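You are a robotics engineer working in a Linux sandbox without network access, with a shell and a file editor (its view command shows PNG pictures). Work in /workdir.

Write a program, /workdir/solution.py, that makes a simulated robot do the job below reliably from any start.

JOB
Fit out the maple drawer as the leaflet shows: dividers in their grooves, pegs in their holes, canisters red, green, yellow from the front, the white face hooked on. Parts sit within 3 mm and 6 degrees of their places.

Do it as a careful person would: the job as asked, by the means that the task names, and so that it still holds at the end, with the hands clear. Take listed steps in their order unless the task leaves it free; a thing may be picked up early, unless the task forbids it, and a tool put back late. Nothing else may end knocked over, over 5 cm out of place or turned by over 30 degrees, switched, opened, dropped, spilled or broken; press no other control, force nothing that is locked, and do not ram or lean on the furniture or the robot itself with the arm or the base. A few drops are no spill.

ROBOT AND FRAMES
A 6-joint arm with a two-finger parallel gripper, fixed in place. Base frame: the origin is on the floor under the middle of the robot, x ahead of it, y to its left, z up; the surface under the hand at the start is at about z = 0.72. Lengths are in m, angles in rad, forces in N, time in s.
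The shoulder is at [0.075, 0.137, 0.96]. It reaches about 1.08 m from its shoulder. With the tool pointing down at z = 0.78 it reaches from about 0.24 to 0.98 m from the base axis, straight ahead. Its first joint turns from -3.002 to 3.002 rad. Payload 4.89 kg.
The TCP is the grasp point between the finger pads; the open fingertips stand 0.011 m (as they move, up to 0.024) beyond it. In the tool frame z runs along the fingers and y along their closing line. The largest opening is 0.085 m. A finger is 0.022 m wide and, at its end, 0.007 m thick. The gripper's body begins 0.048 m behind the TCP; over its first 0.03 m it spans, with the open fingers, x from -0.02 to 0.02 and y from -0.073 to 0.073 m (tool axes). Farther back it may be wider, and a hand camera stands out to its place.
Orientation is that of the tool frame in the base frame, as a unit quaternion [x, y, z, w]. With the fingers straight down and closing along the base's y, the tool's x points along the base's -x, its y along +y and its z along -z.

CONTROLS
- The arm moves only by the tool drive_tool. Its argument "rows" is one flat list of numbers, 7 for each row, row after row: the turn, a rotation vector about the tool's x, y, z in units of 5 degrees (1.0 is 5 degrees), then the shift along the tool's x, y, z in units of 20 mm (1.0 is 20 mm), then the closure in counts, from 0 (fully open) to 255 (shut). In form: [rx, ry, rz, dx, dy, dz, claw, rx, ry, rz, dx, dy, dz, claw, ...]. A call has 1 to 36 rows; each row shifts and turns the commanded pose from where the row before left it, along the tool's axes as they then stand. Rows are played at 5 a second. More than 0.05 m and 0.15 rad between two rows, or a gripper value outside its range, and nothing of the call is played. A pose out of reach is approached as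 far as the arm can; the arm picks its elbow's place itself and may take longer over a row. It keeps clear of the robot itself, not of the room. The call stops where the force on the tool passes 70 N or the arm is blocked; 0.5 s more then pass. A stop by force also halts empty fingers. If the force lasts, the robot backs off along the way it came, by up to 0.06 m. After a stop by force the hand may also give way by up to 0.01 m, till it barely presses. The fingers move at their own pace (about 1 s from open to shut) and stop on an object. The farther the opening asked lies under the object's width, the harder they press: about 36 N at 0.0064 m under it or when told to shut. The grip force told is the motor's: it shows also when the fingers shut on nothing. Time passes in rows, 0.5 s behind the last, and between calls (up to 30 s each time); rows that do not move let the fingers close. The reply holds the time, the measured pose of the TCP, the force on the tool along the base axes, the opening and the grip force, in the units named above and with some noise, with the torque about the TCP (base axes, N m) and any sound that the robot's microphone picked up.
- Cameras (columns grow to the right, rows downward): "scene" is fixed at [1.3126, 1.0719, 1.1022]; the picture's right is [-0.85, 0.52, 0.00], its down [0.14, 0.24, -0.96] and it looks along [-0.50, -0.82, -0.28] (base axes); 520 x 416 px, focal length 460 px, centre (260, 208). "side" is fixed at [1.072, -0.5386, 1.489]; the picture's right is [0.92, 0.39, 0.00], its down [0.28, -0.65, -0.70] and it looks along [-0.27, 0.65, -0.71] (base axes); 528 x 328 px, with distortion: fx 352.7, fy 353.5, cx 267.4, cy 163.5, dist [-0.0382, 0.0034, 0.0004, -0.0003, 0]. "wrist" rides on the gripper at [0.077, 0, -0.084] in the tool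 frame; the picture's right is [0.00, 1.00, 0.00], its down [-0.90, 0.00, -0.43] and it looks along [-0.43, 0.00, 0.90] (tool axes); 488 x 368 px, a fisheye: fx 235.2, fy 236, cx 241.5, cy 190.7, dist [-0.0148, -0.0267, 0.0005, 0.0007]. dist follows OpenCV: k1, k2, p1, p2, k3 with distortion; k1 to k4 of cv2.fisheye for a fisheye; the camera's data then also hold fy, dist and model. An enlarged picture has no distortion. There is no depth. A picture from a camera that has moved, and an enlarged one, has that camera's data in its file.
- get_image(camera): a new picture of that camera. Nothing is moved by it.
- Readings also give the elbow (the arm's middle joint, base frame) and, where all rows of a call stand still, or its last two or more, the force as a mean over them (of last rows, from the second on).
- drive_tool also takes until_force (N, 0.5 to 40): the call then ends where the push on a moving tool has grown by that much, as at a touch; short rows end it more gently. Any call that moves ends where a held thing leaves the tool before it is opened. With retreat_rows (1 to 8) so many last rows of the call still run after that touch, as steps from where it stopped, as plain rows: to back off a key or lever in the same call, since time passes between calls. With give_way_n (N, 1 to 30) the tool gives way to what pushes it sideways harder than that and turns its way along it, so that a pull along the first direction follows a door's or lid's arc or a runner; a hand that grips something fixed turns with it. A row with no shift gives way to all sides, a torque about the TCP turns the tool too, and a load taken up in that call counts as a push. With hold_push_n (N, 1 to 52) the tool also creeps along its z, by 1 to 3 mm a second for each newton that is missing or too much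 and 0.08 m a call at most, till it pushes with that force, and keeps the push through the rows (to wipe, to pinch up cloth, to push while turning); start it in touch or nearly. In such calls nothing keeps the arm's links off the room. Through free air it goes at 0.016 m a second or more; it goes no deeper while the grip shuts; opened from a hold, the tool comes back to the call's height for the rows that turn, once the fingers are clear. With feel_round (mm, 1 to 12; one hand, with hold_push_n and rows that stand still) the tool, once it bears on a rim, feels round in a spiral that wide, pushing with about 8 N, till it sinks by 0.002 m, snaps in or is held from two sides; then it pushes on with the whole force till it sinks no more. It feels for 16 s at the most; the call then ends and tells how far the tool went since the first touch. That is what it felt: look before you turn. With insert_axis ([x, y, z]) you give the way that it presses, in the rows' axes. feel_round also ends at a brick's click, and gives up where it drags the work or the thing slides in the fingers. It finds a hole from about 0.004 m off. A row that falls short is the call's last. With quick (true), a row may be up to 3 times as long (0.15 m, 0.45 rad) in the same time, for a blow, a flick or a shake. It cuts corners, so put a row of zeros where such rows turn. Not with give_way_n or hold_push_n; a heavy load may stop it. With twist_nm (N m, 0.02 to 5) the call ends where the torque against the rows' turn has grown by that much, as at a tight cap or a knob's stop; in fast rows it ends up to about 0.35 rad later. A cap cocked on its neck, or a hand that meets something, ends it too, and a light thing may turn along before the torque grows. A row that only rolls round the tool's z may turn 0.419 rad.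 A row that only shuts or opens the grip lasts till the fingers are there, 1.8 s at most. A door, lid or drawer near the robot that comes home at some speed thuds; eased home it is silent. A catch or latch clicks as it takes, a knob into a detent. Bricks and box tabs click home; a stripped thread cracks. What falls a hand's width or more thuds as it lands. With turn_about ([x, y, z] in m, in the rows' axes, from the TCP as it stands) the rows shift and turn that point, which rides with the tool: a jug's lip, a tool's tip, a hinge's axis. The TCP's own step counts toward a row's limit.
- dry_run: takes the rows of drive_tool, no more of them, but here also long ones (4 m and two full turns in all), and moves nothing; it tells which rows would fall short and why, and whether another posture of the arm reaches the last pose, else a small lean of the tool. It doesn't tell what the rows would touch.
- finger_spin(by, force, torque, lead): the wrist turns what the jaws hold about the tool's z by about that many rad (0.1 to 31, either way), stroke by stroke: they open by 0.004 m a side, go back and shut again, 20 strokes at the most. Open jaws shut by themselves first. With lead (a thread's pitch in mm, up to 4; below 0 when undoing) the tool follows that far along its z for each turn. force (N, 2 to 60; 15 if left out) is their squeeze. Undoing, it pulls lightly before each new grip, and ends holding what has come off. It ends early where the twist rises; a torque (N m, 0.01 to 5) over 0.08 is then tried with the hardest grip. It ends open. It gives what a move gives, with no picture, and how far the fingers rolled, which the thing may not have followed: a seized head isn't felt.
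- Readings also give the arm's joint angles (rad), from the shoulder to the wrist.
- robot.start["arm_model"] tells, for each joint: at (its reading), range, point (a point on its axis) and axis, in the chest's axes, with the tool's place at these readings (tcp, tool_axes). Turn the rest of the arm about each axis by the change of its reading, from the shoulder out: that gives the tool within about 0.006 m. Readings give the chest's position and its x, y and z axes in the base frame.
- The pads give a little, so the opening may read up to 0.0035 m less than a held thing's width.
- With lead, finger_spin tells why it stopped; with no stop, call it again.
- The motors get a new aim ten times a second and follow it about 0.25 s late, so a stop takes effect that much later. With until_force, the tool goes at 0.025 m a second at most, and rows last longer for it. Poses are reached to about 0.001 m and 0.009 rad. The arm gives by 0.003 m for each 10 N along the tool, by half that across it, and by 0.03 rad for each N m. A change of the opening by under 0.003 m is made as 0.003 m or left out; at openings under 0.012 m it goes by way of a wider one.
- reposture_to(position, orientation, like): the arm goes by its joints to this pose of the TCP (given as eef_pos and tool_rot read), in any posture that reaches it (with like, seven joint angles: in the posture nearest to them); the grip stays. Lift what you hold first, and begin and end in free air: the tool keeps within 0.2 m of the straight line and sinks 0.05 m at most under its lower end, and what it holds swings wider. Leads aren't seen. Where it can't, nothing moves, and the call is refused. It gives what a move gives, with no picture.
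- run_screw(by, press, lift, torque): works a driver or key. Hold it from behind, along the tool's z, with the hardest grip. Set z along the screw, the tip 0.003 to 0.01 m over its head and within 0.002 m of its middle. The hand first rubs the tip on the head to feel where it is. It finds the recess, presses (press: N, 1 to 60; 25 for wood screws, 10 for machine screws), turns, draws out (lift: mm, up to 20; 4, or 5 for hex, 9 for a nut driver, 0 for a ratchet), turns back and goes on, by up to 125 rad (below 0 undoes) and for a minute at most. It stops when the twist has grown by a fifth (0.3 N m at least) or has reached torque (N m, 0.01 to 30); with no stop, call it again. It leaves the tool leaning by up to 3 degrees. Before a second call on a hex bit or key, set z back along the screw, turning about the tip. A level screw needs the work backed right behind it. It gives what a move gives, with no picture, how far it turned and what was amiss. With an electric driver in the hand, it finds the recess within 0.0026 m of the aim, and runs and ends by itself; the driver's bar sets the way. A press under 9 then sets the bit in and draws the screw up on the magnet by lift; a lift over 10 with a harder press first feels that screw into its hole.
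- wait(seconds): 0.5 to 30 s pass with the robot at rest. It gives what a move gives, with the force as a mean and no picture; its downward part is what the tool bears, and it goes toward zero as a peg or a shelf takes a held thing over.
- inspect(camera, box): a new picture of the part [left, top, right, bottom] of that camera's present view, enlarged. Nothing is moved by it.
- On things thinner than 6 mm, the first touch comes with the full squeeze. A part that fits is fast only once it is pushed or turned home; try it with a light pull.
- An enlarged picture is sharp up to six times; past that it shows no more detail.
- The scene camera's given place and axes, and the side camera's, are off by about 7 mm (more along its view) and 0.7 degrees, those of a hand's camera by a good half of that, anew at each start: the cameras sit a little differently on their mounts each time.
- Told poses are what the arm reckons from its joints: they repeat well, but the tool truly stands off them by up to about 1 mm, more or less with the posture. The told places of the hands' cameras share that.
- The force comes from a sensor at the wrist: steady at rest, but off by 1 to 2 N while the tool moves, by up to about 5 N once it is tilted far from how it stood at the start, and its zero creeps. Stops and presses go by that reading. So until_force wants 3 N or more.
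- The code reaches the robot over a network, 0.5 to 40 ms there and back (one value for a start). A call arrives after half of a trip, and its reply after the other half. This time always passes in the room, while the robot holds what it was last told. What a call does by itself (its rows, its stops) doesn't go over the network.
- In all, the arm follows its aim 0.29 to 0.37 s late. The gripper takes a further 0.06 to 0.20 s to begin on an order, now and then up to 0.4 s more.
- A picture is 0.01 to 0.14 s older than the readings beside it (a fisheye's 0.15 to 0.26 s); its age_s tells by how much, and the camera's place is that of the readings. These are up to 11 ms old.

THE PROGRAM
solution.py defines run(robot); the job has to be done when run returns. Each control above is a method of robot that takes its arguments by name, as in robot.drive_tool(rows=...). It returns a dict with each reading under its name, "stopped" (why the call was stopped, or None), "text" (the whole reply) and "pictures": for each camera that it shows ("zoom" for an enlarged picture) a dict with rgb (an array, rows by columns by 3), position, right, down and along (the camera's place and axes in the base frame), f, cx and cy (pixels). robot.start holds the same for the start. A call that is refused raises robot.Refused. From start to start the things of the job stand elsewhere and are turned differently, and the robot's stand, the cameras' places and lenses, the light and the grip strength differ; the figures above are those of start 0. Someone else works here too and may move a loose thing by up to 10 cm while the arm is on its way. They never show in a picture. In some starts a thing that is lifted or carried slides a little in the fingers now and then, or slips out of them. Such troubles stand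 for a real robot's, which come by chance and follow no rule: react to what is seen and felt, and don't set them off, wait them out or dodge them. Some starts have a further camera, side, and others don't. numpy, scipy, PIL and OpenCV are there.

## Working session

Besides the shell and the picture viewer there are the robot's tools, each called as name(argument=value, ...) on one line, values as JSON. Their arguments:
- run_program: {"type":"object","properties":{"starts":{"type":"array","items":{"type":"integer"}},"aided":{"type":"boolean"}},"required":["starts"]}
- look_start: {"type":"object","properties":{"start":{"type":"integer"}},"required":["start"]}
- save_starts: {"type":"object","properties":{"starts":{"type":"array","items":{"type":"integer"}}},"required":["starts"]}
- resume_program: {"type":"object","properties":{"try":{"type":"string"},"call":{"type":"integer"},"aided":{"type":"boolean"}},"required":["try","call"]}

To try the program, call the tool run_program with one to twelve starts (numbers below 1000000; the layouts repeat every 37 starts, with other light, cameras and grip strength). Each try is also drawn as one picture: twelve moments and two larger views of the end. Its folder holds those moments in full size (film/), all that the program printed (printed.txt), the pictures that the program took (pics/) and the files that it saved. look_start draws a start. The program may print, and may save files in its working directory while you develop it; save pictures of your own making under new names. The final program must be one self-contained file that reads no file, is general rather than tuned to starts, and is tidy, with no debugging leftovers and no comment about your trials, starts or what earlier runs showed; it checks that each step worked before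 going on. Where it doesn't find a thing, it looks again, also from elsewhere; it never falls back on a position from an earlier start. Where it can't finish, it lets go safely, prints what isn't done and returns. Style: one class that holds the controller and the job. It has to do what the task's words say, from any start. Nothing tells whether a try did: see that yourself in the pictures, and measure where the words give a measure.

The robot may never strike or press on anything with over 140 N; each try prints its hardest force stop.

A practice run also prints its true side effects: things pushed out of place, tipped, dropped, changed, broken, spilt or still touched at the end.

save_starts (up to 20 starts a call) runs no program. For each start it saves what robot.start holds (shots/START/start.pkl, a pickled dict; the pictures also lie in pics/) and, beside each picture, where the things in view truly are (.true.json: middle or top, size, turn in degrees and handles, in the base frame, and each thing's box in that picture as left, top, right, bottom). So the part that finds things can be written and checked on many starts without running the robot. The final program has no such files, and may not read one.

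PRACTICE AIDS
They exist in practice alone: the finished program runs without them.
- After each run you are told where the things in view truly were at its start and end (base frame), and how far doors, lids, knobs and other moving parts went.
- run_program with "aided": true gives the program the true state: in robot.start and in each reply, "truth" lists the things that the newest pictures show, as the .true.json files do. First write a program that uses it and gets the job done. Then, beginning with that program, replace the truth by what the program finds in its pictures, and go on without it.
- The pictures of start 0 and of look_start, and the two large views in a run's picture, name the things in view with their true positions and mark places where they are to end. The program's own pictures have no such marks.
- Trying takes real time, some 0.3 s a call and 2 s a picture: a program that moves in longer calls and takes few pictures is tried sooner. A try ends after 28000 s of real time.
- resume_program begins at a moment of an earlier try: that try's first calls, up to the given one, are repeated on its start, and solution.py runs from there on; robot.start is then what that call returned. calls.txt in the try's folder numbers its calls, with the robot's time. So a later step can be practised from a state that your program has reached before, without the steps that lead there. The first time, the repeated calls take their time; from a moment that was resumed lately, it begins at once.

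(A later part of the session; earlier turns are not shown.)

```bash
cd /workdir && sed -n 780,1090p src/b_class.py; cat src/z_dev.py
```

```text
        back = min(self.leaflet[0, 3], goal[0, 3])
        path = [shifted(pose, x=back - pose[0, 3]) for pose in (self.leaflet, goal)] + [goal]
        stand, things = box_beads(((-96, -210, 0), (98, 210, 6))), self.things()
        needed = min(14.0, gap(moved_beads(self.leaflet, stand), things) - 2,
                     gap(moved_beads(self.leaflet_home, stand), things) - 2)
        steps = [step for one, other in zip([self.leaflet] + path, path) for step in between(one, other, 8)]
        return path if all(gap(moved_beads(step, stand), things) > needed for step in steps) else None

    def leaflet_aside(self, part):
        """The nearest place for the leaflet that leaves the arm room to reach the part."""
        here = self.leaflet
        for along in range(160, 401, 40):
            goals = (shifted(self.leaflet_home, -back, -along) for back in range(0, 121, 10))
            goal = next((goal for goal in goals if self.leaflet_path(goal)), None)
            if goal is not None and goal[1, 3] < here[1, 3] - 25:
                self.leaflet = shifted(goal, y=40)
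                choice, self.leaflet = self.choose(part, self.pinches, partial(self.free_spot, rest=frame())), here
                if choice is not None and self.leaflet_grip(self.leaflet_path(goal)) is not None:
                    return goal
        raise RuntimeError(f"the {part.name} is out of reach")

    def leaflet_grip(self, path):
        """A grip on the leaflet's top edge that the arm can follow along the path."""
        steps = [step for one, other in zip([self.leaflet] + path, path) for step in between(one, other, 6)]
        for lean, y, turn in product((0, 25, -25), (0, 60, 120, -60, 170), (90, -90)):
            grip = frame(-55, y, 263, pitch=-30.4) @ frame(z=-8, roll=lean) @ frame(yaw=turn) @ DOWN
            arms = [(arm_beads(self.base, step @ grip @ frame(z=-back)), step) for step in steps for back in (0, 60)]
            if all(arm is not None and gap(arm, [(box, step @ pose) for box, pose in self.LEAFLET_BOXES]) > 25
                   for arm, step in arms):
                return grip
        return None

    def move_leaflet(self, goal):
        """Carries the leaflet to that place, just off the table."""
        for _ in range(5):
            self.search_leaflet()
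            distance, angle = apart(self.leaflet, goal)
            if distance < 20 and angle < 6:
                return
            path = self.leaflet_path(goal)
            grip = path and self.leaflet_grip(path)
            if grip is None:
                break
            self.aim_fingers(50)
            self.travel(self.leaflet @ grip @ frame(z=-60))
            self.drive([self.leaflet @ grip @ frame(z=-42)])
            if self.drive([self.leaflet @ grip], pace=5, until_force=4):
                self.set_fingers(0)
                lifted = [shifted(pose, z=4) @ grip for pose in [self.leaflet] + path]
                self.drive(lifted + [goal @ grip], pace=14, still=1)
                self.leaflet = levelled(self.tool @ inv(grip))
            self.set_fingers(50)
            self.drive([self.aim @ frame(z=-60)], pace=20)
        raise RuntimeError("the leaflet could not be moved")

    # ------------------------------------------------------- putting them in

    def stages(self, part):
        """Heights over its place at which a part has to pass something, highest first."""
        if part.kind == "divider":
            return (RIM - FLOOR,) if part.size[0] > 200 else (RIM - FLOOR, 45, 22.5)
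        return {"peg": (11,), "canister": (RIM - FLOOR - 4, 42), "face": (19,)}[part.kind]

    def over_place(self, part, way, height, out=0.0):
        """A part's pose at a height over its place. way is a turn, and a lean about the front rim."""
        turn, lean = way
        hinge = frame(106, 0, RIM, pitch=-lean) @ frame(out - 106, 0, height - RIM)
        return self.drawer @ hinge @ part.place @ frame(yaw=turn)

    def release_height(self, part, grip):
        """How high over its place the face is let go, so that the fingers stay off the rim."""
        if part is not self.face:
            return 0.0
        tips = carried(part.place @ grip, [(x, 0, 24) for x in (-11, 11)])
        return max(RIM + 2 - tips[:, 2].min(), 0.0)

    def placing(self, part, grip):
        """The way in which a part that is held so can be put in, if there is one."""
        turns = {"peg": (0, 90, -90), "canister": (0, 180)}.get(part.kind, (0,))
        ways = [(turn, lean) for lean in (range(0, 13, 2) if part is self.face else (0,)) for turn in turns]
        ways.sort(key=lambda way: (way[1], (self.over_place(part, way, 0) @ grip)[0, 0]))
        obstacles, hand = self.obstacles(but=part), hand_beads(part.size[1] + 8)
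        needed = -2 if self.held else 0
        for way in ways:
            out = 11 * (part is self.face)
            places = ((self.release_height(part, grip), 0), (self.stages(part)[0] + 14, out),
                      (RIM - part.place[2, 3] + 16, out))
            if all(self.room(self.over_place(part, way, *place) @ grip, hand, obstacles) > needed for place in places):
                return way
        return None

    def level(self, part):
        """Presses the held part on the rim, which sets it level and tells how deep it is held."""
        self.travel(self.drawer @ part.ledge @ self.grasp @ frame(z=-25))
        self.track_drawer()
        stand = self.drawer @ part.ledge
        self.drive([stand @ self.grasp @ frame(z=-18)])
        free = self.force
        self.press(13, 14)
        held, pads = self.pose_of(part), frame(*self.grasp[:3, 3])
        grasp = pads @ frame(pitch=-np.degrees(np.arcsin(held[2, 0]))) @ inv(pads) @ self.grasp
        height = (self.tool @ inv(grasp))[2, 3] - stand[2, 3] + 0.5
        bore = self.force[2] - free[2] > 6 and -12 < height < 25
        if bore:
            self.grasp = shifted(grasp, z=height)
        slack = self.grasp[2, 3] - part.size[2]
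        if bore and slack > 8:
            self.grip_deeper(part, slack)
            bore = False
        self.glide([shifted(self.aim, z=20)])
        return bore

    def grip_deeper(self, part, depth):
        """Takes a new hold of a part that stands on the rim, the fingers staying close round it."""
        self.aim, self.held = self.tool, None
        self.set_fingers(part.size[1] + 6)
        self.drive([shifted(self.aim, z=-depth)], pace=5)
        self.set_fingers(0)
        self.held, self.grasp = part, shifted(self.grasp, z=-depth)

    def sight(self, part):
        """Looks at the held part and at the drawer, to tell how they stand to each other."""
        length, width, top = part.size
        held = self.pose_of(part)
        if part.ledge is not None:
            end = max(-length / 2 - 10, -137)
            points = corners(((end, -18, top), (self.grasp[0, 3], 18, top))) + [(end, 0, 0)]
        else:
            points = corners(((-length / 2 - 14, -width / 2 - 14, -8), (length / 2, width / 2 + 14, top)))
        view = self.look(carried(held, points))
        before = view.tool @ inv(self.grasp)
        if part.ledge is not None:
            spread, pads = (3, 0.5, 0.02, 0.01, 0.01, 0.02), before @ frame(*self.grasp[:3, 3])
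            pose = fit([view], part.model, before, spread, reaches=(2, 1), pivot=pads).pose
            pose = slide([view], part.model, pose, 0, 9)
        else:
            spread, pads = (0.7, 0.3, 4, 0.03, 2, 0 if part.kind == "peg" else 0.05), view.tool
            pose = slide([view], part.model, before @ frame(z=-8), 2, 12)
        found = fit([view], part.model, pose, spread, reaches=(2, 1, 0.5, 0.5), pivot=pads)
        if found.quality > 0.3:
            self.grasp = inv(found.pose) @ view.tool
            if part.kind == "divider":
                self.skews.append(-self.grasp[1, 3])
        self.track_drawer()

    def pressed(self, free):
        """Whether the held part bears on something, against the readings in free air."""
        return self.force[2] - free[2] > 2.0

    def wiggle(self, pose, radius):
        """Circles outward round a pose and comes back to it."""
        angles = np.arange(1, 8 * int(np.ceil(radius / 0.7)) + 1) * np.pi / 4
        sizes = np.minimum(radius, 0.6 + radius * angles / angles[-1])
        path = [shifted(pose, size * np.cos(angle), size * np.sin(angle)) for size, angle in zip(sizes, angles)]
        self.drive(path + [pose], still=3)

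    def put_in(self, part):
        """Lowers the held part into its place and lets go. Tells whether it went as deep as it should."""
        out = 8.0 if part is self.face else 0.0
        hover = self.stages(part)[0] + {"divider": 6, "peg": 6, "canister": 9, "face": 12}[part.kind]
        clear = max(hover, RIM - part.place[2, 3] + 14)

        def tool_at(height, out=0.0):
            return self.over_place(part, way, height, out) @ self.grasp

        for attempt in range(5):
            if part.ledge is not None and not self.level(part):
                continue
            way = self.placing(part, self.grasp)
            if way is None:
                break
            # A divider's end shows best beyond the rim, against the table.
            aside, free = frame(-34 * (part.kind == "divider")), self.force
            self.travel(self.over_place(part, way, clear, out) @ aside @ self.grasp)
            if part.ledge is not None and self.pressed(free):
                self.glide([shifted(self.aim, z=20)])
                continue
            self.sight(part)
            self.glide([tool_at(clear, out), tool_at(hover, out)])
            if clear > hover + 20:
                self.sight(part)
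            if out:
                self.drive([tool_at(hover - 3)], pace=3, still=3)
            if self.pass_stages(part, tool_at, 1.4 + 0.5 * attempt):
                lowest = self.release_height(part, self.grasp)
                self.drive([tool_at(lowest - (0 if out else 3))], pace=5, still=2, until_force=14)
                short = self.tool[2, 3] - tool_at(lowest)[2, 3]
                if short < min(self.stages(part)[-1] / 2.5, 10):
                    self.let_go(part, self.over_place(part, (way[0], 0), 0), tool_at(max(hover, 45)))
                    return abs(short) < 2
            self.glide([tool_at(hover), tool_at(clear + 10, out)], pace=12)
        self.rest = frame()
        raise RuntimeError(f"the {part.name} did not go in")

    def pass_stages(self, part, tool_at, radius):
        """Goes a little past each narrow place, and feels for the way where the part bears on an edge."""
        free = self.force
        for height in self.stages(part):
            self.drive([tool_at(height + 2.5), tool_at(height - 3)], pace=7, still=3)
            if self.pressed(free):
                self.wiggle(tool_at(height - 3), radius)
                self.drive([tool_at(height - 4.5)], still=3)
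                if self.pressed(free):
                    return False
        return True

    def let_go(self, part, pose, above, opening=None):
        self.held, part.pose = None, pose
        part.trail.append(pose)
        self.set_fingers(opening or self.opening + 9)
        self.glide([above], pace=30)

    def feel_height(self, part):
        """Presses on a part with the shut fingers. Tells how far it stands above its place."""
        top = (-22 if part in self.dividers[3:] else 0, 0, part.size[2])
        tips = grip_at(top[0], top[2] - 3)
        way = self.placing(part, tips)
        if way is None:
            raise RuntimeError(f"the {part.name} can't be felt")
        touch = rigid(carried(self.drawer @ part.place, top), (self.over_place(part, way, 0) @ tips)[:3, :3])
        self.aim_fingers(0)
        self.travel(touch @ frame(z=-48))
        self.press(8, 14)
        height = carried(self.tool, (0, 0, 24))[2] - touch[2, 3]
        self.glide([touch @ frame(z=-48)])
        return height

    def settle_face(self):
        """Eases the face to and fro till its hooks are down in their notches. Tells whether they are."""
        for reach in (2.5, 3.5, 4.5, None):
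            height, above = self.feel_height(self.face), self.aim
            if height < 2.5 or reach is None:
                return abs(height) < 2.5
            self.set_fingers(self.face.size[1] + 14)
            self.glide([above @ frame(z=36 - max(height - 6, 0))], pace=8)
            self.set_fingers(0)
            rest = shifted(self.aim, z=-4)
            self.drive([rest @ frame(x) for x in (0, reach, -reach, 0)] + [shifted(rest, z=-3)], pace=1, still=2)
            self.set_fingers(self.face.size[1] + 14)
            self.glide([above])

    # ------------------------------------------------------------- the job

    def shows_in_place(self, part):
        """Whether a picture from here shows the part where it was put."""
        view = self.look_round(part.pose, part.size[0] / 2 + 12, part.size[1] / 2 + 12, part.size[2])
        spread = (1.5, 1.5, 0.3, 0.05, 0.05, 0 if part.kind == "peg" else 1.5)
        found = fit([view], part.model, part.pose, spread, reaches=(3, 1.5, 0.7, 0.5), blockers=self.blockers(part))
        distance, angle = apart(found.pose, part.pose)
        return found.quality > 0.4 and distance < 3 and angle < 5

    def is_seated(self, part, went_deep):
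        """Checks a part that was just put in: by sight, and by touch where that leaves a doubt."""
        if part is self.face:
            return self.settle_face()
        if self.shows_in_place(part) and (went_deep or part.kind == "canister"):
            return True
        return part.kind != "canister" and abs(self.feel_height(part)) < 2

    def work_on(self, part):
        """Takes the next step that a part needs."""
        if self.held and self.rest is not None:
            self.set_down(part, self.rest)
        elif self.held:
            part.done = self.is_seated(part, self.put_in(part))
            if not part.done:
                self.lose(part)
        elif part.pose is None:
            self.locate(part)
        elif (choice := self.choose(part, self.grips, self.placing)) is not None:
            self.take(part, choice)
        else:
            self.rearrange(part)

    def fit_part(self, part):
        troubles = 0
        for _ in range(40):
            try:
                self.work_on(part)
            except RuntimeError as trouble:
                print(f"{part.name}: {trouble}")
                troubles += 1
                if self.held and self.rest is None and troubles % 3 == 0:
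                    self.rest = frame()
            if part.done or troubles > 6:
                break
        return part.done

    def tidy_up(self):
        if self.held:
            self.set_down(self.held, frame() if self.rest is None else self.rest)
        if self.leaflet_home is not None and apart(self.leaflet, self.leaflet_home)[0] > 20:
            self.move_leaflet(self.leaflet_home)

    def run(self):
        try:
            self.survey()
            for part in self.parts:
                if not part.done and not self.fit_part(part):
                    break
            self.tidy_up()
        except RuntimeError as trouble:
            print(trouble)
        self.drive([self.within_reach(shifted(self.aim, z=100))])
        missing = [part.name for part in self.parts if not part.done]
        print("Not done: " + ", ".join(missing) if missing else "The drawer is fitted out.")


def run(robot):
    DrawerFitter(robot).run()


# ======== development hooks ========
import pickle, time, traceback
LOG = []; STATES = {}; RESUME = None
def _show(P):
    e = Rotation.from_matrix(P[:3, :3]).as_euler('ZYX', degrees=True); return '(%.2f %.2f %.2f|%.2f %.2f %.2f)' % (*P[:3, 3], *e)
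def _slim(v):
    return {k: x for k, x in vars(v).items() if k != 'image'}
_fit = fit
def fit(views, model, pose, spread, *a, **k):
    k = {**dict(zip(('reaches', 'blockers', 'pivot'), a)), **k}
    r = _fit(views, model, pose, spread, **k)
    if QUIET: return r
    LOG.append(dict(kind='fit', views=[_slim(v) for v in views], model=vars(model), pose=pose, spread=spread, k=k, out=r.pose, quality=r.quality))
    if VERBOSE: print('    fit', model.colour, [v.n for v in views], 'q%.2f' % r.quality, _show(r.pose), 'd', _show(inv(pose) @ r.pose))
    return r
_scan = scan
def scan(view, model, around, reach, turns, count=3):
    r = _scan(view, model, around, reach, turns, count)
    LOG.append(dict(kind='scan', views=[_slim(view)], model=vars(model), pose=around, reach=reach, turns=turns, out=r[0][1], all=r))
    if VERBOSE: print('    scan', model.colour, view.n, [round(s, 2) for s, _ in r], _show(r[0][1]))
    return r
VERBOSE = True; QUIET = False
_hunt, _rwu = hunt, right_way_up
def hunt(views, model, *a):
    global QUIET; QUIET = True; t = time.process_time(); r = _hunt(views, model, *a); QUIET = False
    LOG.append(dict(kind='hunt', views=[_slim(v) for v in views], model=vars(model), args=a, out=r[0][1], all=r, k={'blockers': as_blockers(a[2] + a[3])}))
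    print('  hunt', [v.n for v in views], [round(s, 2) for s, _ in r[:4]], _show(r[0][1]), '%.0fs' % (time.process_time() - t)); return r
def right_way_up(views, model, pose, blockers):
    global QUIET; QUIET = True; r = _rwu(views, model, pose, blockers); QUIET = False
    LOG.append(dict(kind='flip', views=[_slim(v) for v in views], model=vars(model), pose=pose, out=r.pose, quality=r.quality, k={'blockers': blockers}))
    print('  flip q%.2f' % r.quality, _show(r.pose)); return r
class Spy:
    def __init__(s, robot): s.robot, s.start, s.Refused, s.n, s.t, s.truth = robot, robot.start, robot.Refused, 0, robot.start['time'], robot.start.get('truth')
    def __getattr__(s, name):
        def call(**k):
            r = getattr(s.robot, name)(**k); s.n += 1; s.t = r.get('time', s.t)
            if r.get('truth'): s.truth = r['truth']
            if name == 'inspect': s.pic = r['pictures']['zoom']
            elif 'eef_pos' in r:
                print('  #%d t%.1f %s%s' % (s.n, s.t, name if name != 'drive_tool' else '%dr' % (len(k['rows']) // 7), ''.join(' %s=%s' % i for i in k.items() if i[0] != 'rows')), np.round(np.array(r['eef_pos']) * 1000, 1), 'F', r.get('mean force', r['contact_force']), 'T', r['torque'], 'w%.1f' % (1000 * r['gripper_width']), (r['stopped'] or '')[:70], *[l for l in r['text'].split('\n') if 'sound' in l or 'heard' in l or 'felt' in l])
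            return r
        return call
def _wrap(name):
    f = getattr(DrawerFitter, name)
    def g(self, *a, **k):
        if name in ('fit_part', 'find_strayed', 'rearrange'):
            STATES[self.robot.n] = pickle.dumps({k: v for k, v in vars(self).items() if k not in ('robot', 'play')}); print('STATE', self.robot.n)
        print('>', name, *[x.name for x in a if hasattr(x, 'name')], 't%.0f' % self.robot.t); r = f(self, *a, **k)
        if name in ('sight', 'level'): print('  grasp', _show(self.grasp @ DOWN), 'drawer', _show(self.drawer), r, 'held', _show(self.pose_of(self.held)))
        if name == 'sight' and self.robot.truth:
            t = min(self.robot.truth, key=lambda t: np.linalg.norm(1000 * np.array(t['centre']) - self.tool[:3, 3])); print('  TRUTH', t['name'], t['centre'], t['yaw'], t['tilt'], t['foot_top_z'])
        if name == 'survey': print('  drawer', _show(self.drawer), 'lens', _show(self.lens), 'leaflet', _show(self.leaflet), 'mount', _show(self.mount))
        if name in ('shows_in_place', 'check_place'): print('  =', r, 'q%.2f' % LOG[-1]['quality'], _show(inv(LOG[-1]['pose']) @ LOG[-1]['out']))
        if name == 'search_leaflet': print('  leaflet', _show(self.leaflet), [(t['centre'], t['yaw']) for t in self.robot.truth or [] if t['name'] == 'leaflet'])
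        if name == 'take': print('  took' if self.held else '  not taken', 'cost %.0f open %.0f slant %.0f' % (a[1].cost, a[1].opening, slant(a[1].pose @ a[1].grip)), 'grip', _show(a[1].grip @ DOWN), 'rest', a[2:] and _show(a[2]))
        if name == 'set_down': print('  left', _show(a[0].trail[-1]))
        if name in ('study', 'set_down') and self.robot.truth:
            P = a[0].pose if a[0].pose is not None else a[1] if name == 'study' else a[0].trail[-1]; c = carried(P, np.mean(a[0].body, 0))
            ts = [t for t in self.robot.truth if a[0].name.split()[-1] in t['name'] or a[0].kind in t['name']]; ts = [t for t in ts if 'block' not in t['name'] and 'rack' not in t['name'] and 'rest' not in t['name']]
            if ts:
                t = min(ts, key=lambda t: np.linalg.norm(1000 * np.array(t['centre']) - c))
                print('  CHECK', a[0].name, r, 'rel', np.round(carried(inv(self.drawer), c)), 'tilt %.0f' % np.degrees(np.arccos(np.clip(P[2, 2], -1, 1))), '|', t['name'], 'err', np.round(c - 1000 * np.array(t['centre']), 1), 'tilt', t['tilt'])
        return r
    setattr(DrawerFitter, name, g)
for _n in ('survey', 'locate', 'take', 'put_in', 'sight', 'wiggle', 'level', 'fit_part', 'is_seated', 'let_go', 'rearrange', 'move_leaflet', 'find_strayed', 'study', 'set_down', 'settle_face', 'grip_deeper', 'search_drawer', 'search_leaflet', 'shows_in_place', 'check_place'):
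    if hasattr(DrawerFitter, _n): _wrap(_n)
_look = DrawerFitter.look
PICS = {}
def _look2(self, *a, **k):
    v = _look(self, *a, **k); v.n = self.robot.n; PICS[v.n] = cv2.imencode('.png', self.robot.pic['rgb'])[1]; return v
DrawerFitter.look = _look2
def run(robot):
    import sys; out = sys.stdout; sys.stdout = open('dev.txt', 'w', buffering=1)
    spy = Spy(robot); t = time.time()
    if RESUME:
        job = DrawerFitter.__new__(DrawerFitter); vars(job).update(pickle.loads(__import__('zlib').decompress(__import__('base64').b64decode(RESUME[1])))); job.robot = spy; spy.n = RESUME[0]; DrawerFitter.survey = lambda s: None
    else:
        job = DrawerFitter(spy); job.fisheye = {**job.fisheye, 'rgb': np.zeros_like(job.fisheye['rgb'][:, :, :1])}
    try:
        PLAN(job)
    except Exception:
        traceback.print_exc(file=__import__('sys').stdout); print('TRUTH', spy.truth)
    pickle.dump((LOG, PICS), open('log.pkl', 'wb')); pickle.dump(STATES, open('states.pkl', 'wb'))
    sys.stdout.close(); sys.stdout = out; print(*[l[:110] for l in open('dev.txt') if l[0] not in ' >S' and not l.startswith('TRUTH')][-6:], sep='')
    print('END t%.0f real %.0f done' % (spy.t, time.time() - t), ''.join('x' if p.done else '-' for p in job.parts))
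```

```bash
cd /workdir && sed -n 296,402p src/a_geometry.py; cat planD.py mkD.sh dl.sh lg.sh build.py
```

```text
    if colour == "green":
        return ramp(warm, -0.12, -0.22)
    if colour == "yellow":
        return ramp(yellow, 0.20, 0.32) * ramp(warm, 0.26, 0.18)
    bright = rgb.sum(-1) / np.median(rgb.sum(-1))
    if colour == "maple":
        return ramp(yellow, 0.02, 0.06) * ramp(bright, 0.9, 1.2)
    return ramp(abs(warm) + abs(yellow), 0.18, 0.10) * ramp(bright, 1.1, 1.4)


def scan(view, model, around, reach, turns, count=3):
    """The likeliest poses of an upright thing within reach of a pose, best first.

    The picture is redrawn from above at each height of the model; the model is
    then laid over it at every place and turn, first coarsely and then finely.
    """
    step, stride, bins = 1.25, 3, 8
    spacing = max(3.0, np.linalg.norm(np.diff(model.marks, axis=1), axis=2).sum() / 150)
    points, normals = [], []
    for start, end in model.marks:
        length = np.linalg.norm(end - start)
        number = max(round(length / spacing), 3 if length > 6 else 1)
        points += [start + (end - start) * (k + 0.5) / number for k in range(number)]
        normals += [np.arctan2(*(end - start)[1::-1]) + np.pi / 2] * number
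    groups = [np.array(points), model.patches, model.moat]
    radius = max(np.hypot(*group[:, :2].T).max() for group in groups if len(group))
    span, rim = int(reach / step), int(radius / step) + 2 * stride + 2
    axis = np.arange(-span - rim, span + rim + 1) * step
    to_camera, centre = inv(view.camera), around[:3, 3]
    tone = coloured(model.colour, view.image).astype(np.float32)
    layers = {}
    for height in np.unique(np.concatenate(groups)[:, 2]):
        grid = np.stack(np.broadcast_arrays(axis[None], axis[:, None], height), -1) + centre
        places = pixels(view, carried(to_camera, grid))
        seen = ((places > 2) & (places < np.array(view.image.shape[1::-1]) - 3)).all(-1)
        layers[height, "tone"] = [sample(tone, places) * seen] * 2
        if height in groups[0][:, 2]:
            flat = cv2.GaussianBlur(np.log(sample(view.image, places) + 12.0), (0, 0), 0.7)
            across, along = (cv2.Sobel(flat, cv2.CV_32F, *order) / 8 for order in ((1, 0), (0, 1)))
            total = (across ** 2 + along ** 2).sum(-1) + 1e-9
            for k in range(bins):
                energy = ((across * np.cos(k * np.pi / bins) + along * np.sin(k * np.pi / bins)) ** 2).sum(-1)
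                edge = (np.tanh(np.sqrt(energy) / 0.08) * (energy / total) ** 4 * seen).astype(np.float32)
                layers[height, k] = [edge, cv2.dilate(edge, np.ones((stride, stride), np.uint8))]

    def scores(yaw, column, row, half, pace):
        turned, means = frame(yaw=yaw), []
        kinds = np.round((np.array(normals) + np.radians(yaw)) * bins / np.pi).astype(int) % bins
        for group, keys in zip(groups, (kinds, ["tone"] * len(groups[1]), ["tone"] * len(groups[2]))):
            total = 0.0
            for (x, y, _), height, key in zip(np.round(carried(turned, group) / step).astype(int), group[:, 2], keys):
                x, y = x + column + span + rim, y + row + span + rim
                total = total + layers[height, key][pace > 1][y - half:y + half + 1:pace, x - half:x + half + 1:pace]
            means.append(total / max(len(group), 1))
        return means[0] * (0.15 + 0.85 * means[1]) * (1 - 0.4 * means[2])

    pitch = min(np.degrees(stride * step / radius), 8.0)
    yaws = heading(around) + np.linspace(-turns, turns, 2 * int(np.ceil(turns / pitch)) + 1)
    coarse = np.array([scores(yaw, 0, 0, span, stride) for yaw in yaws])
    found = []
    for _ in range(count):
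        k, row, column = np.unravel_index(coarse.argmax(), coarse.shape)
        others = abs((yaws - yaws[k] + 180) % 360 - 180) < 30
        coarse[others, max(row - 3, 0):row + 4, max(column - 3, 0):column + 4] = 0
        row, column = row * stride - span, column * stride - span
        near = yaws[k] + np.linspace(-pitch, pitch, 7 if turns else 1) * bool(turns)
        fine = np.array([scores(yaw, column, row, stride + 1, 1) for yaw in near])
        k, down, right = np.unravel_index(fine.argmax(), fine.shape)
        offset = (np.array([column + right, row + down]) - stride - 1) * step
        found.append((float(fine.max()), frame(*(centre[:2] + offset), centre[2], near[k])))
    return sorted(found, key=lambda item: -item[0])


def match(view, model, pose, reach, blockers):
    """Looks for a model's edges in a picture, within reach of where the pose puts them."""
    placed = inv(view.camera) @ pose
    outline = np.zeros((0, 2, 3))
    if len(model.cloud):
        flat = pixels(view, carried(placed, model.cloud)).astype(np.float32)
        hull = model.cloud[cv2.convexHull(flat, clockwise=True, returnPoints=False)[:, 0]]
        outline = np.stack([hull, np.roll(hull, -1, 0)], 1)
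    edges = np.concatenate([outline, model.borders, model.creases])
    sided = np.arange(len(edges)) < len(outline) + len(model.borders)
    lengths = np.linalg.norm(np.diff(pixels(view, carried(placed, edges)), axis=1)[:, 0], axis=1)
    counts = np.clip(np.round(lengths / 5), 1, 120).astype(int)
    owner = np.repeat(np.arange(len(edges)), counts)
    shares = np.concatenate([(np.arange(count) + 0.5) / count for count in counts])
    run = edges[owner, 1] - edges[owner, 0]
    points = edges[owner, 0] + shares[:, None] * run
    seen = carried(placed, points)
    places = pixels(view, seen)
    tangents = pixels(view, carried(placed, points + 1e-3 * run)) - places
    tangents /= np.linalg.norm(tangents, axis=1, keepdims=True) + 1e-12
    keep = (places > 4).all(1) & (places < np.array(view.image.shape[1::-1]) - 5).all(1) & (seen[:, 2] > 20)
    for boxes, where in [(model.boxes, pose), (hand_boxes(view.opening), view.tool), *blockers]:
        local = inv(where)
        keep[keep] = ~hidden(carried(local, view.camera[:3, 3]), carried(local @ pose, points[keep]), boxes)
    if not keep.any():
        return None
    owner, points, seen, places, tangents = (item[keep] for item in (owner, points, seen, places, tangents))
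    normals = np.stack([-tangents[:, 1], tangents[:, 0]], 1)
    scale = view.focal / seen[:, 2]
    width = np.maximum(reach * scale, 1.75)
    steps = np.arange(-int(2 * width.max()) - 5, int(2 * width.max()) + 6) * 0.5
    profile = sum(sample(view.image, (places + side * tangents)[:, None] + steps[:, None] * normals[:, None])
                  for side in (-1.2, 0, 1.2)) / 3
    slope = np.linalg.norm(profile[:, 5:-3] - profile[:, 3:-5], axis=2) / (profile[:, 4:-4].mean(2) / 200 + 0.4)
KINDS = KINDS_PLACEHOLDER
def PLAN(job):
    play = job.play; todo = {}
    def dropping(rows, **o):
        p = job.held
        if p and p.name in todo and not o and job.rest is None:
            moving = [i for i, r in enumerate(rows) if any(abs(v) > 1e-3 for v in r[:6])]
            if todo[p.name] < len(moving):
                i = moving[todo.pop(p.name)]; job.aim_fingers(job.opening + 14); job.held = None
                play(rows[:i] + [[*r[:6], job.claw] for r in rows[i:i + 4]] + [[0] * 6 + [job.claw]] * 2)
                job.aim, job.readings = job.tool, 0; p.trail.append(job.tool @ inv(job.grasp)); p.pose = None
                raise RuntimeError('DROPPED')
            todo[p.name] -= len(moving)
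        return play(rows, **o)
    job.play = dropping
    job.survey()
    rnd = np.random.default_rng(int(job.drawer[0, 3] * 1000) % 100000)
    if not RESUME:
        for p in job.parts:
            if rnd.random() < KINDS.get(p.kind, 0): todo[p.name] = int(rnd.integers(1, 12))
    print(' todo', todo)
    for p in job.parts:
        if not p.done and not job.fit_part(p):
            print('FAILED', p.name)
            if job.held: break
        if not todo and not job.held and not RESUME: break
    job.tidy_up()
#!/bin/bash
# mkD.sh "{'divider':.6}" [RUN CALL]
sed "s/KINDS_PLACEHOLDER/$1/" planD.py > /tmp/planD.py; python3 build.py /tmp/planD.py $2 $3
#!/bin/bash
# dl.sh RUN [pattern] : drop summary; only parts with trouble
python3 - "$@" <<'P'
import sys,re
txt=open(f'runs/{sys.argv[1]}/dev.txt').read(); print('==',sys.argv[1])
for blk in re.split(r'(?m)^(?=> fit_part)',txt)[1:]:
    if len(sys.argv)>2 and not re.search(sys.argv[2],blk.split('\n')[0]): continue
    L=[]
    for l in blk.split('\n'):
        if re.match(r'> fit_part|  hunt|  CHECK|  took|  not taken|  = None|[A-Za-z]',l) and not re.match('TRUTH|Traceback|STATE|solution.py',l):
            l=re.sub(r'(\.\d)\d',r'\1',l) if not l.startswith('  hunt') else re.sub(r'\[(\d+),.*?\] \[([-\d.]+).*',r'\1:\2',l)
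            l=re.sub(r'\.0\b','',l); l=re.sub(r' +',' ',l); l=re.sub(r'\| [a-z ]+ err','| err',l); l=re.sub(r'CHECK .*? (True|False|None)',r'\1',l)
            if l.startswith(' hunt') and L and L[-1].startswith(' hunt'): L[-1]+=l[5:]
            elif not L or L[-1]!=l: L.append(l)
    if len(L)>2: print('\n'.join(l[:130] for l in L[:int(sys.argv[3]) if len(sys.argv)>3 else 16]), '...' if len(L)>16 else '')
P
#!/bin/bash
# lg.sh RUN [from] [to] : compact log
cat $(ls runs/$1/dev.txt runs/$1/printed.txt 2>/dev/null | head -1) | grep -v '^    \(fit\|scan\)' | sed -e 's/stopped in row \([0-9]*\): the force on the tool changed.*/STOP row \1/' -e 's/  */ /g' | cut -c1-190 | sed -n "${2:-1},${3:-1000}p"
import sys,pickle,zlib,base64
"""build.py [dev|planX.py] [RUN CALL]"""
src=open('/workdir/src/a_geometry.py').read()+open('/workdir/src/b_class.py').read()
if len(sys.argv)>1:
    src+=open('/workdir/src/z_dev.py').read()+('\ndef PLAN(job): job.run()\n' if sys.argv[1]=='dev' else '\n'+open(sys.argv[1]).read())
if len(sys.argv)>2:
    st=pickle.load(open(f'/workdir/runs/{sys.argv[2]}/states.pkl','rb'))[int(sys.argv[3])]
    src+='\nRESUME = (%s, %r)\n'%(sys.argv[3],base64.b64encode(zlib.compress(st)))
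open('/workdir/solution.py','w').write(src); compile(src,'solution.py','exec')
```

```bash
cd /workdir && rm -rf src_v5 && cp -r src src_v5 && python3 build.py dev && wc -l solution.py
```

```text
1865 solution.py
```

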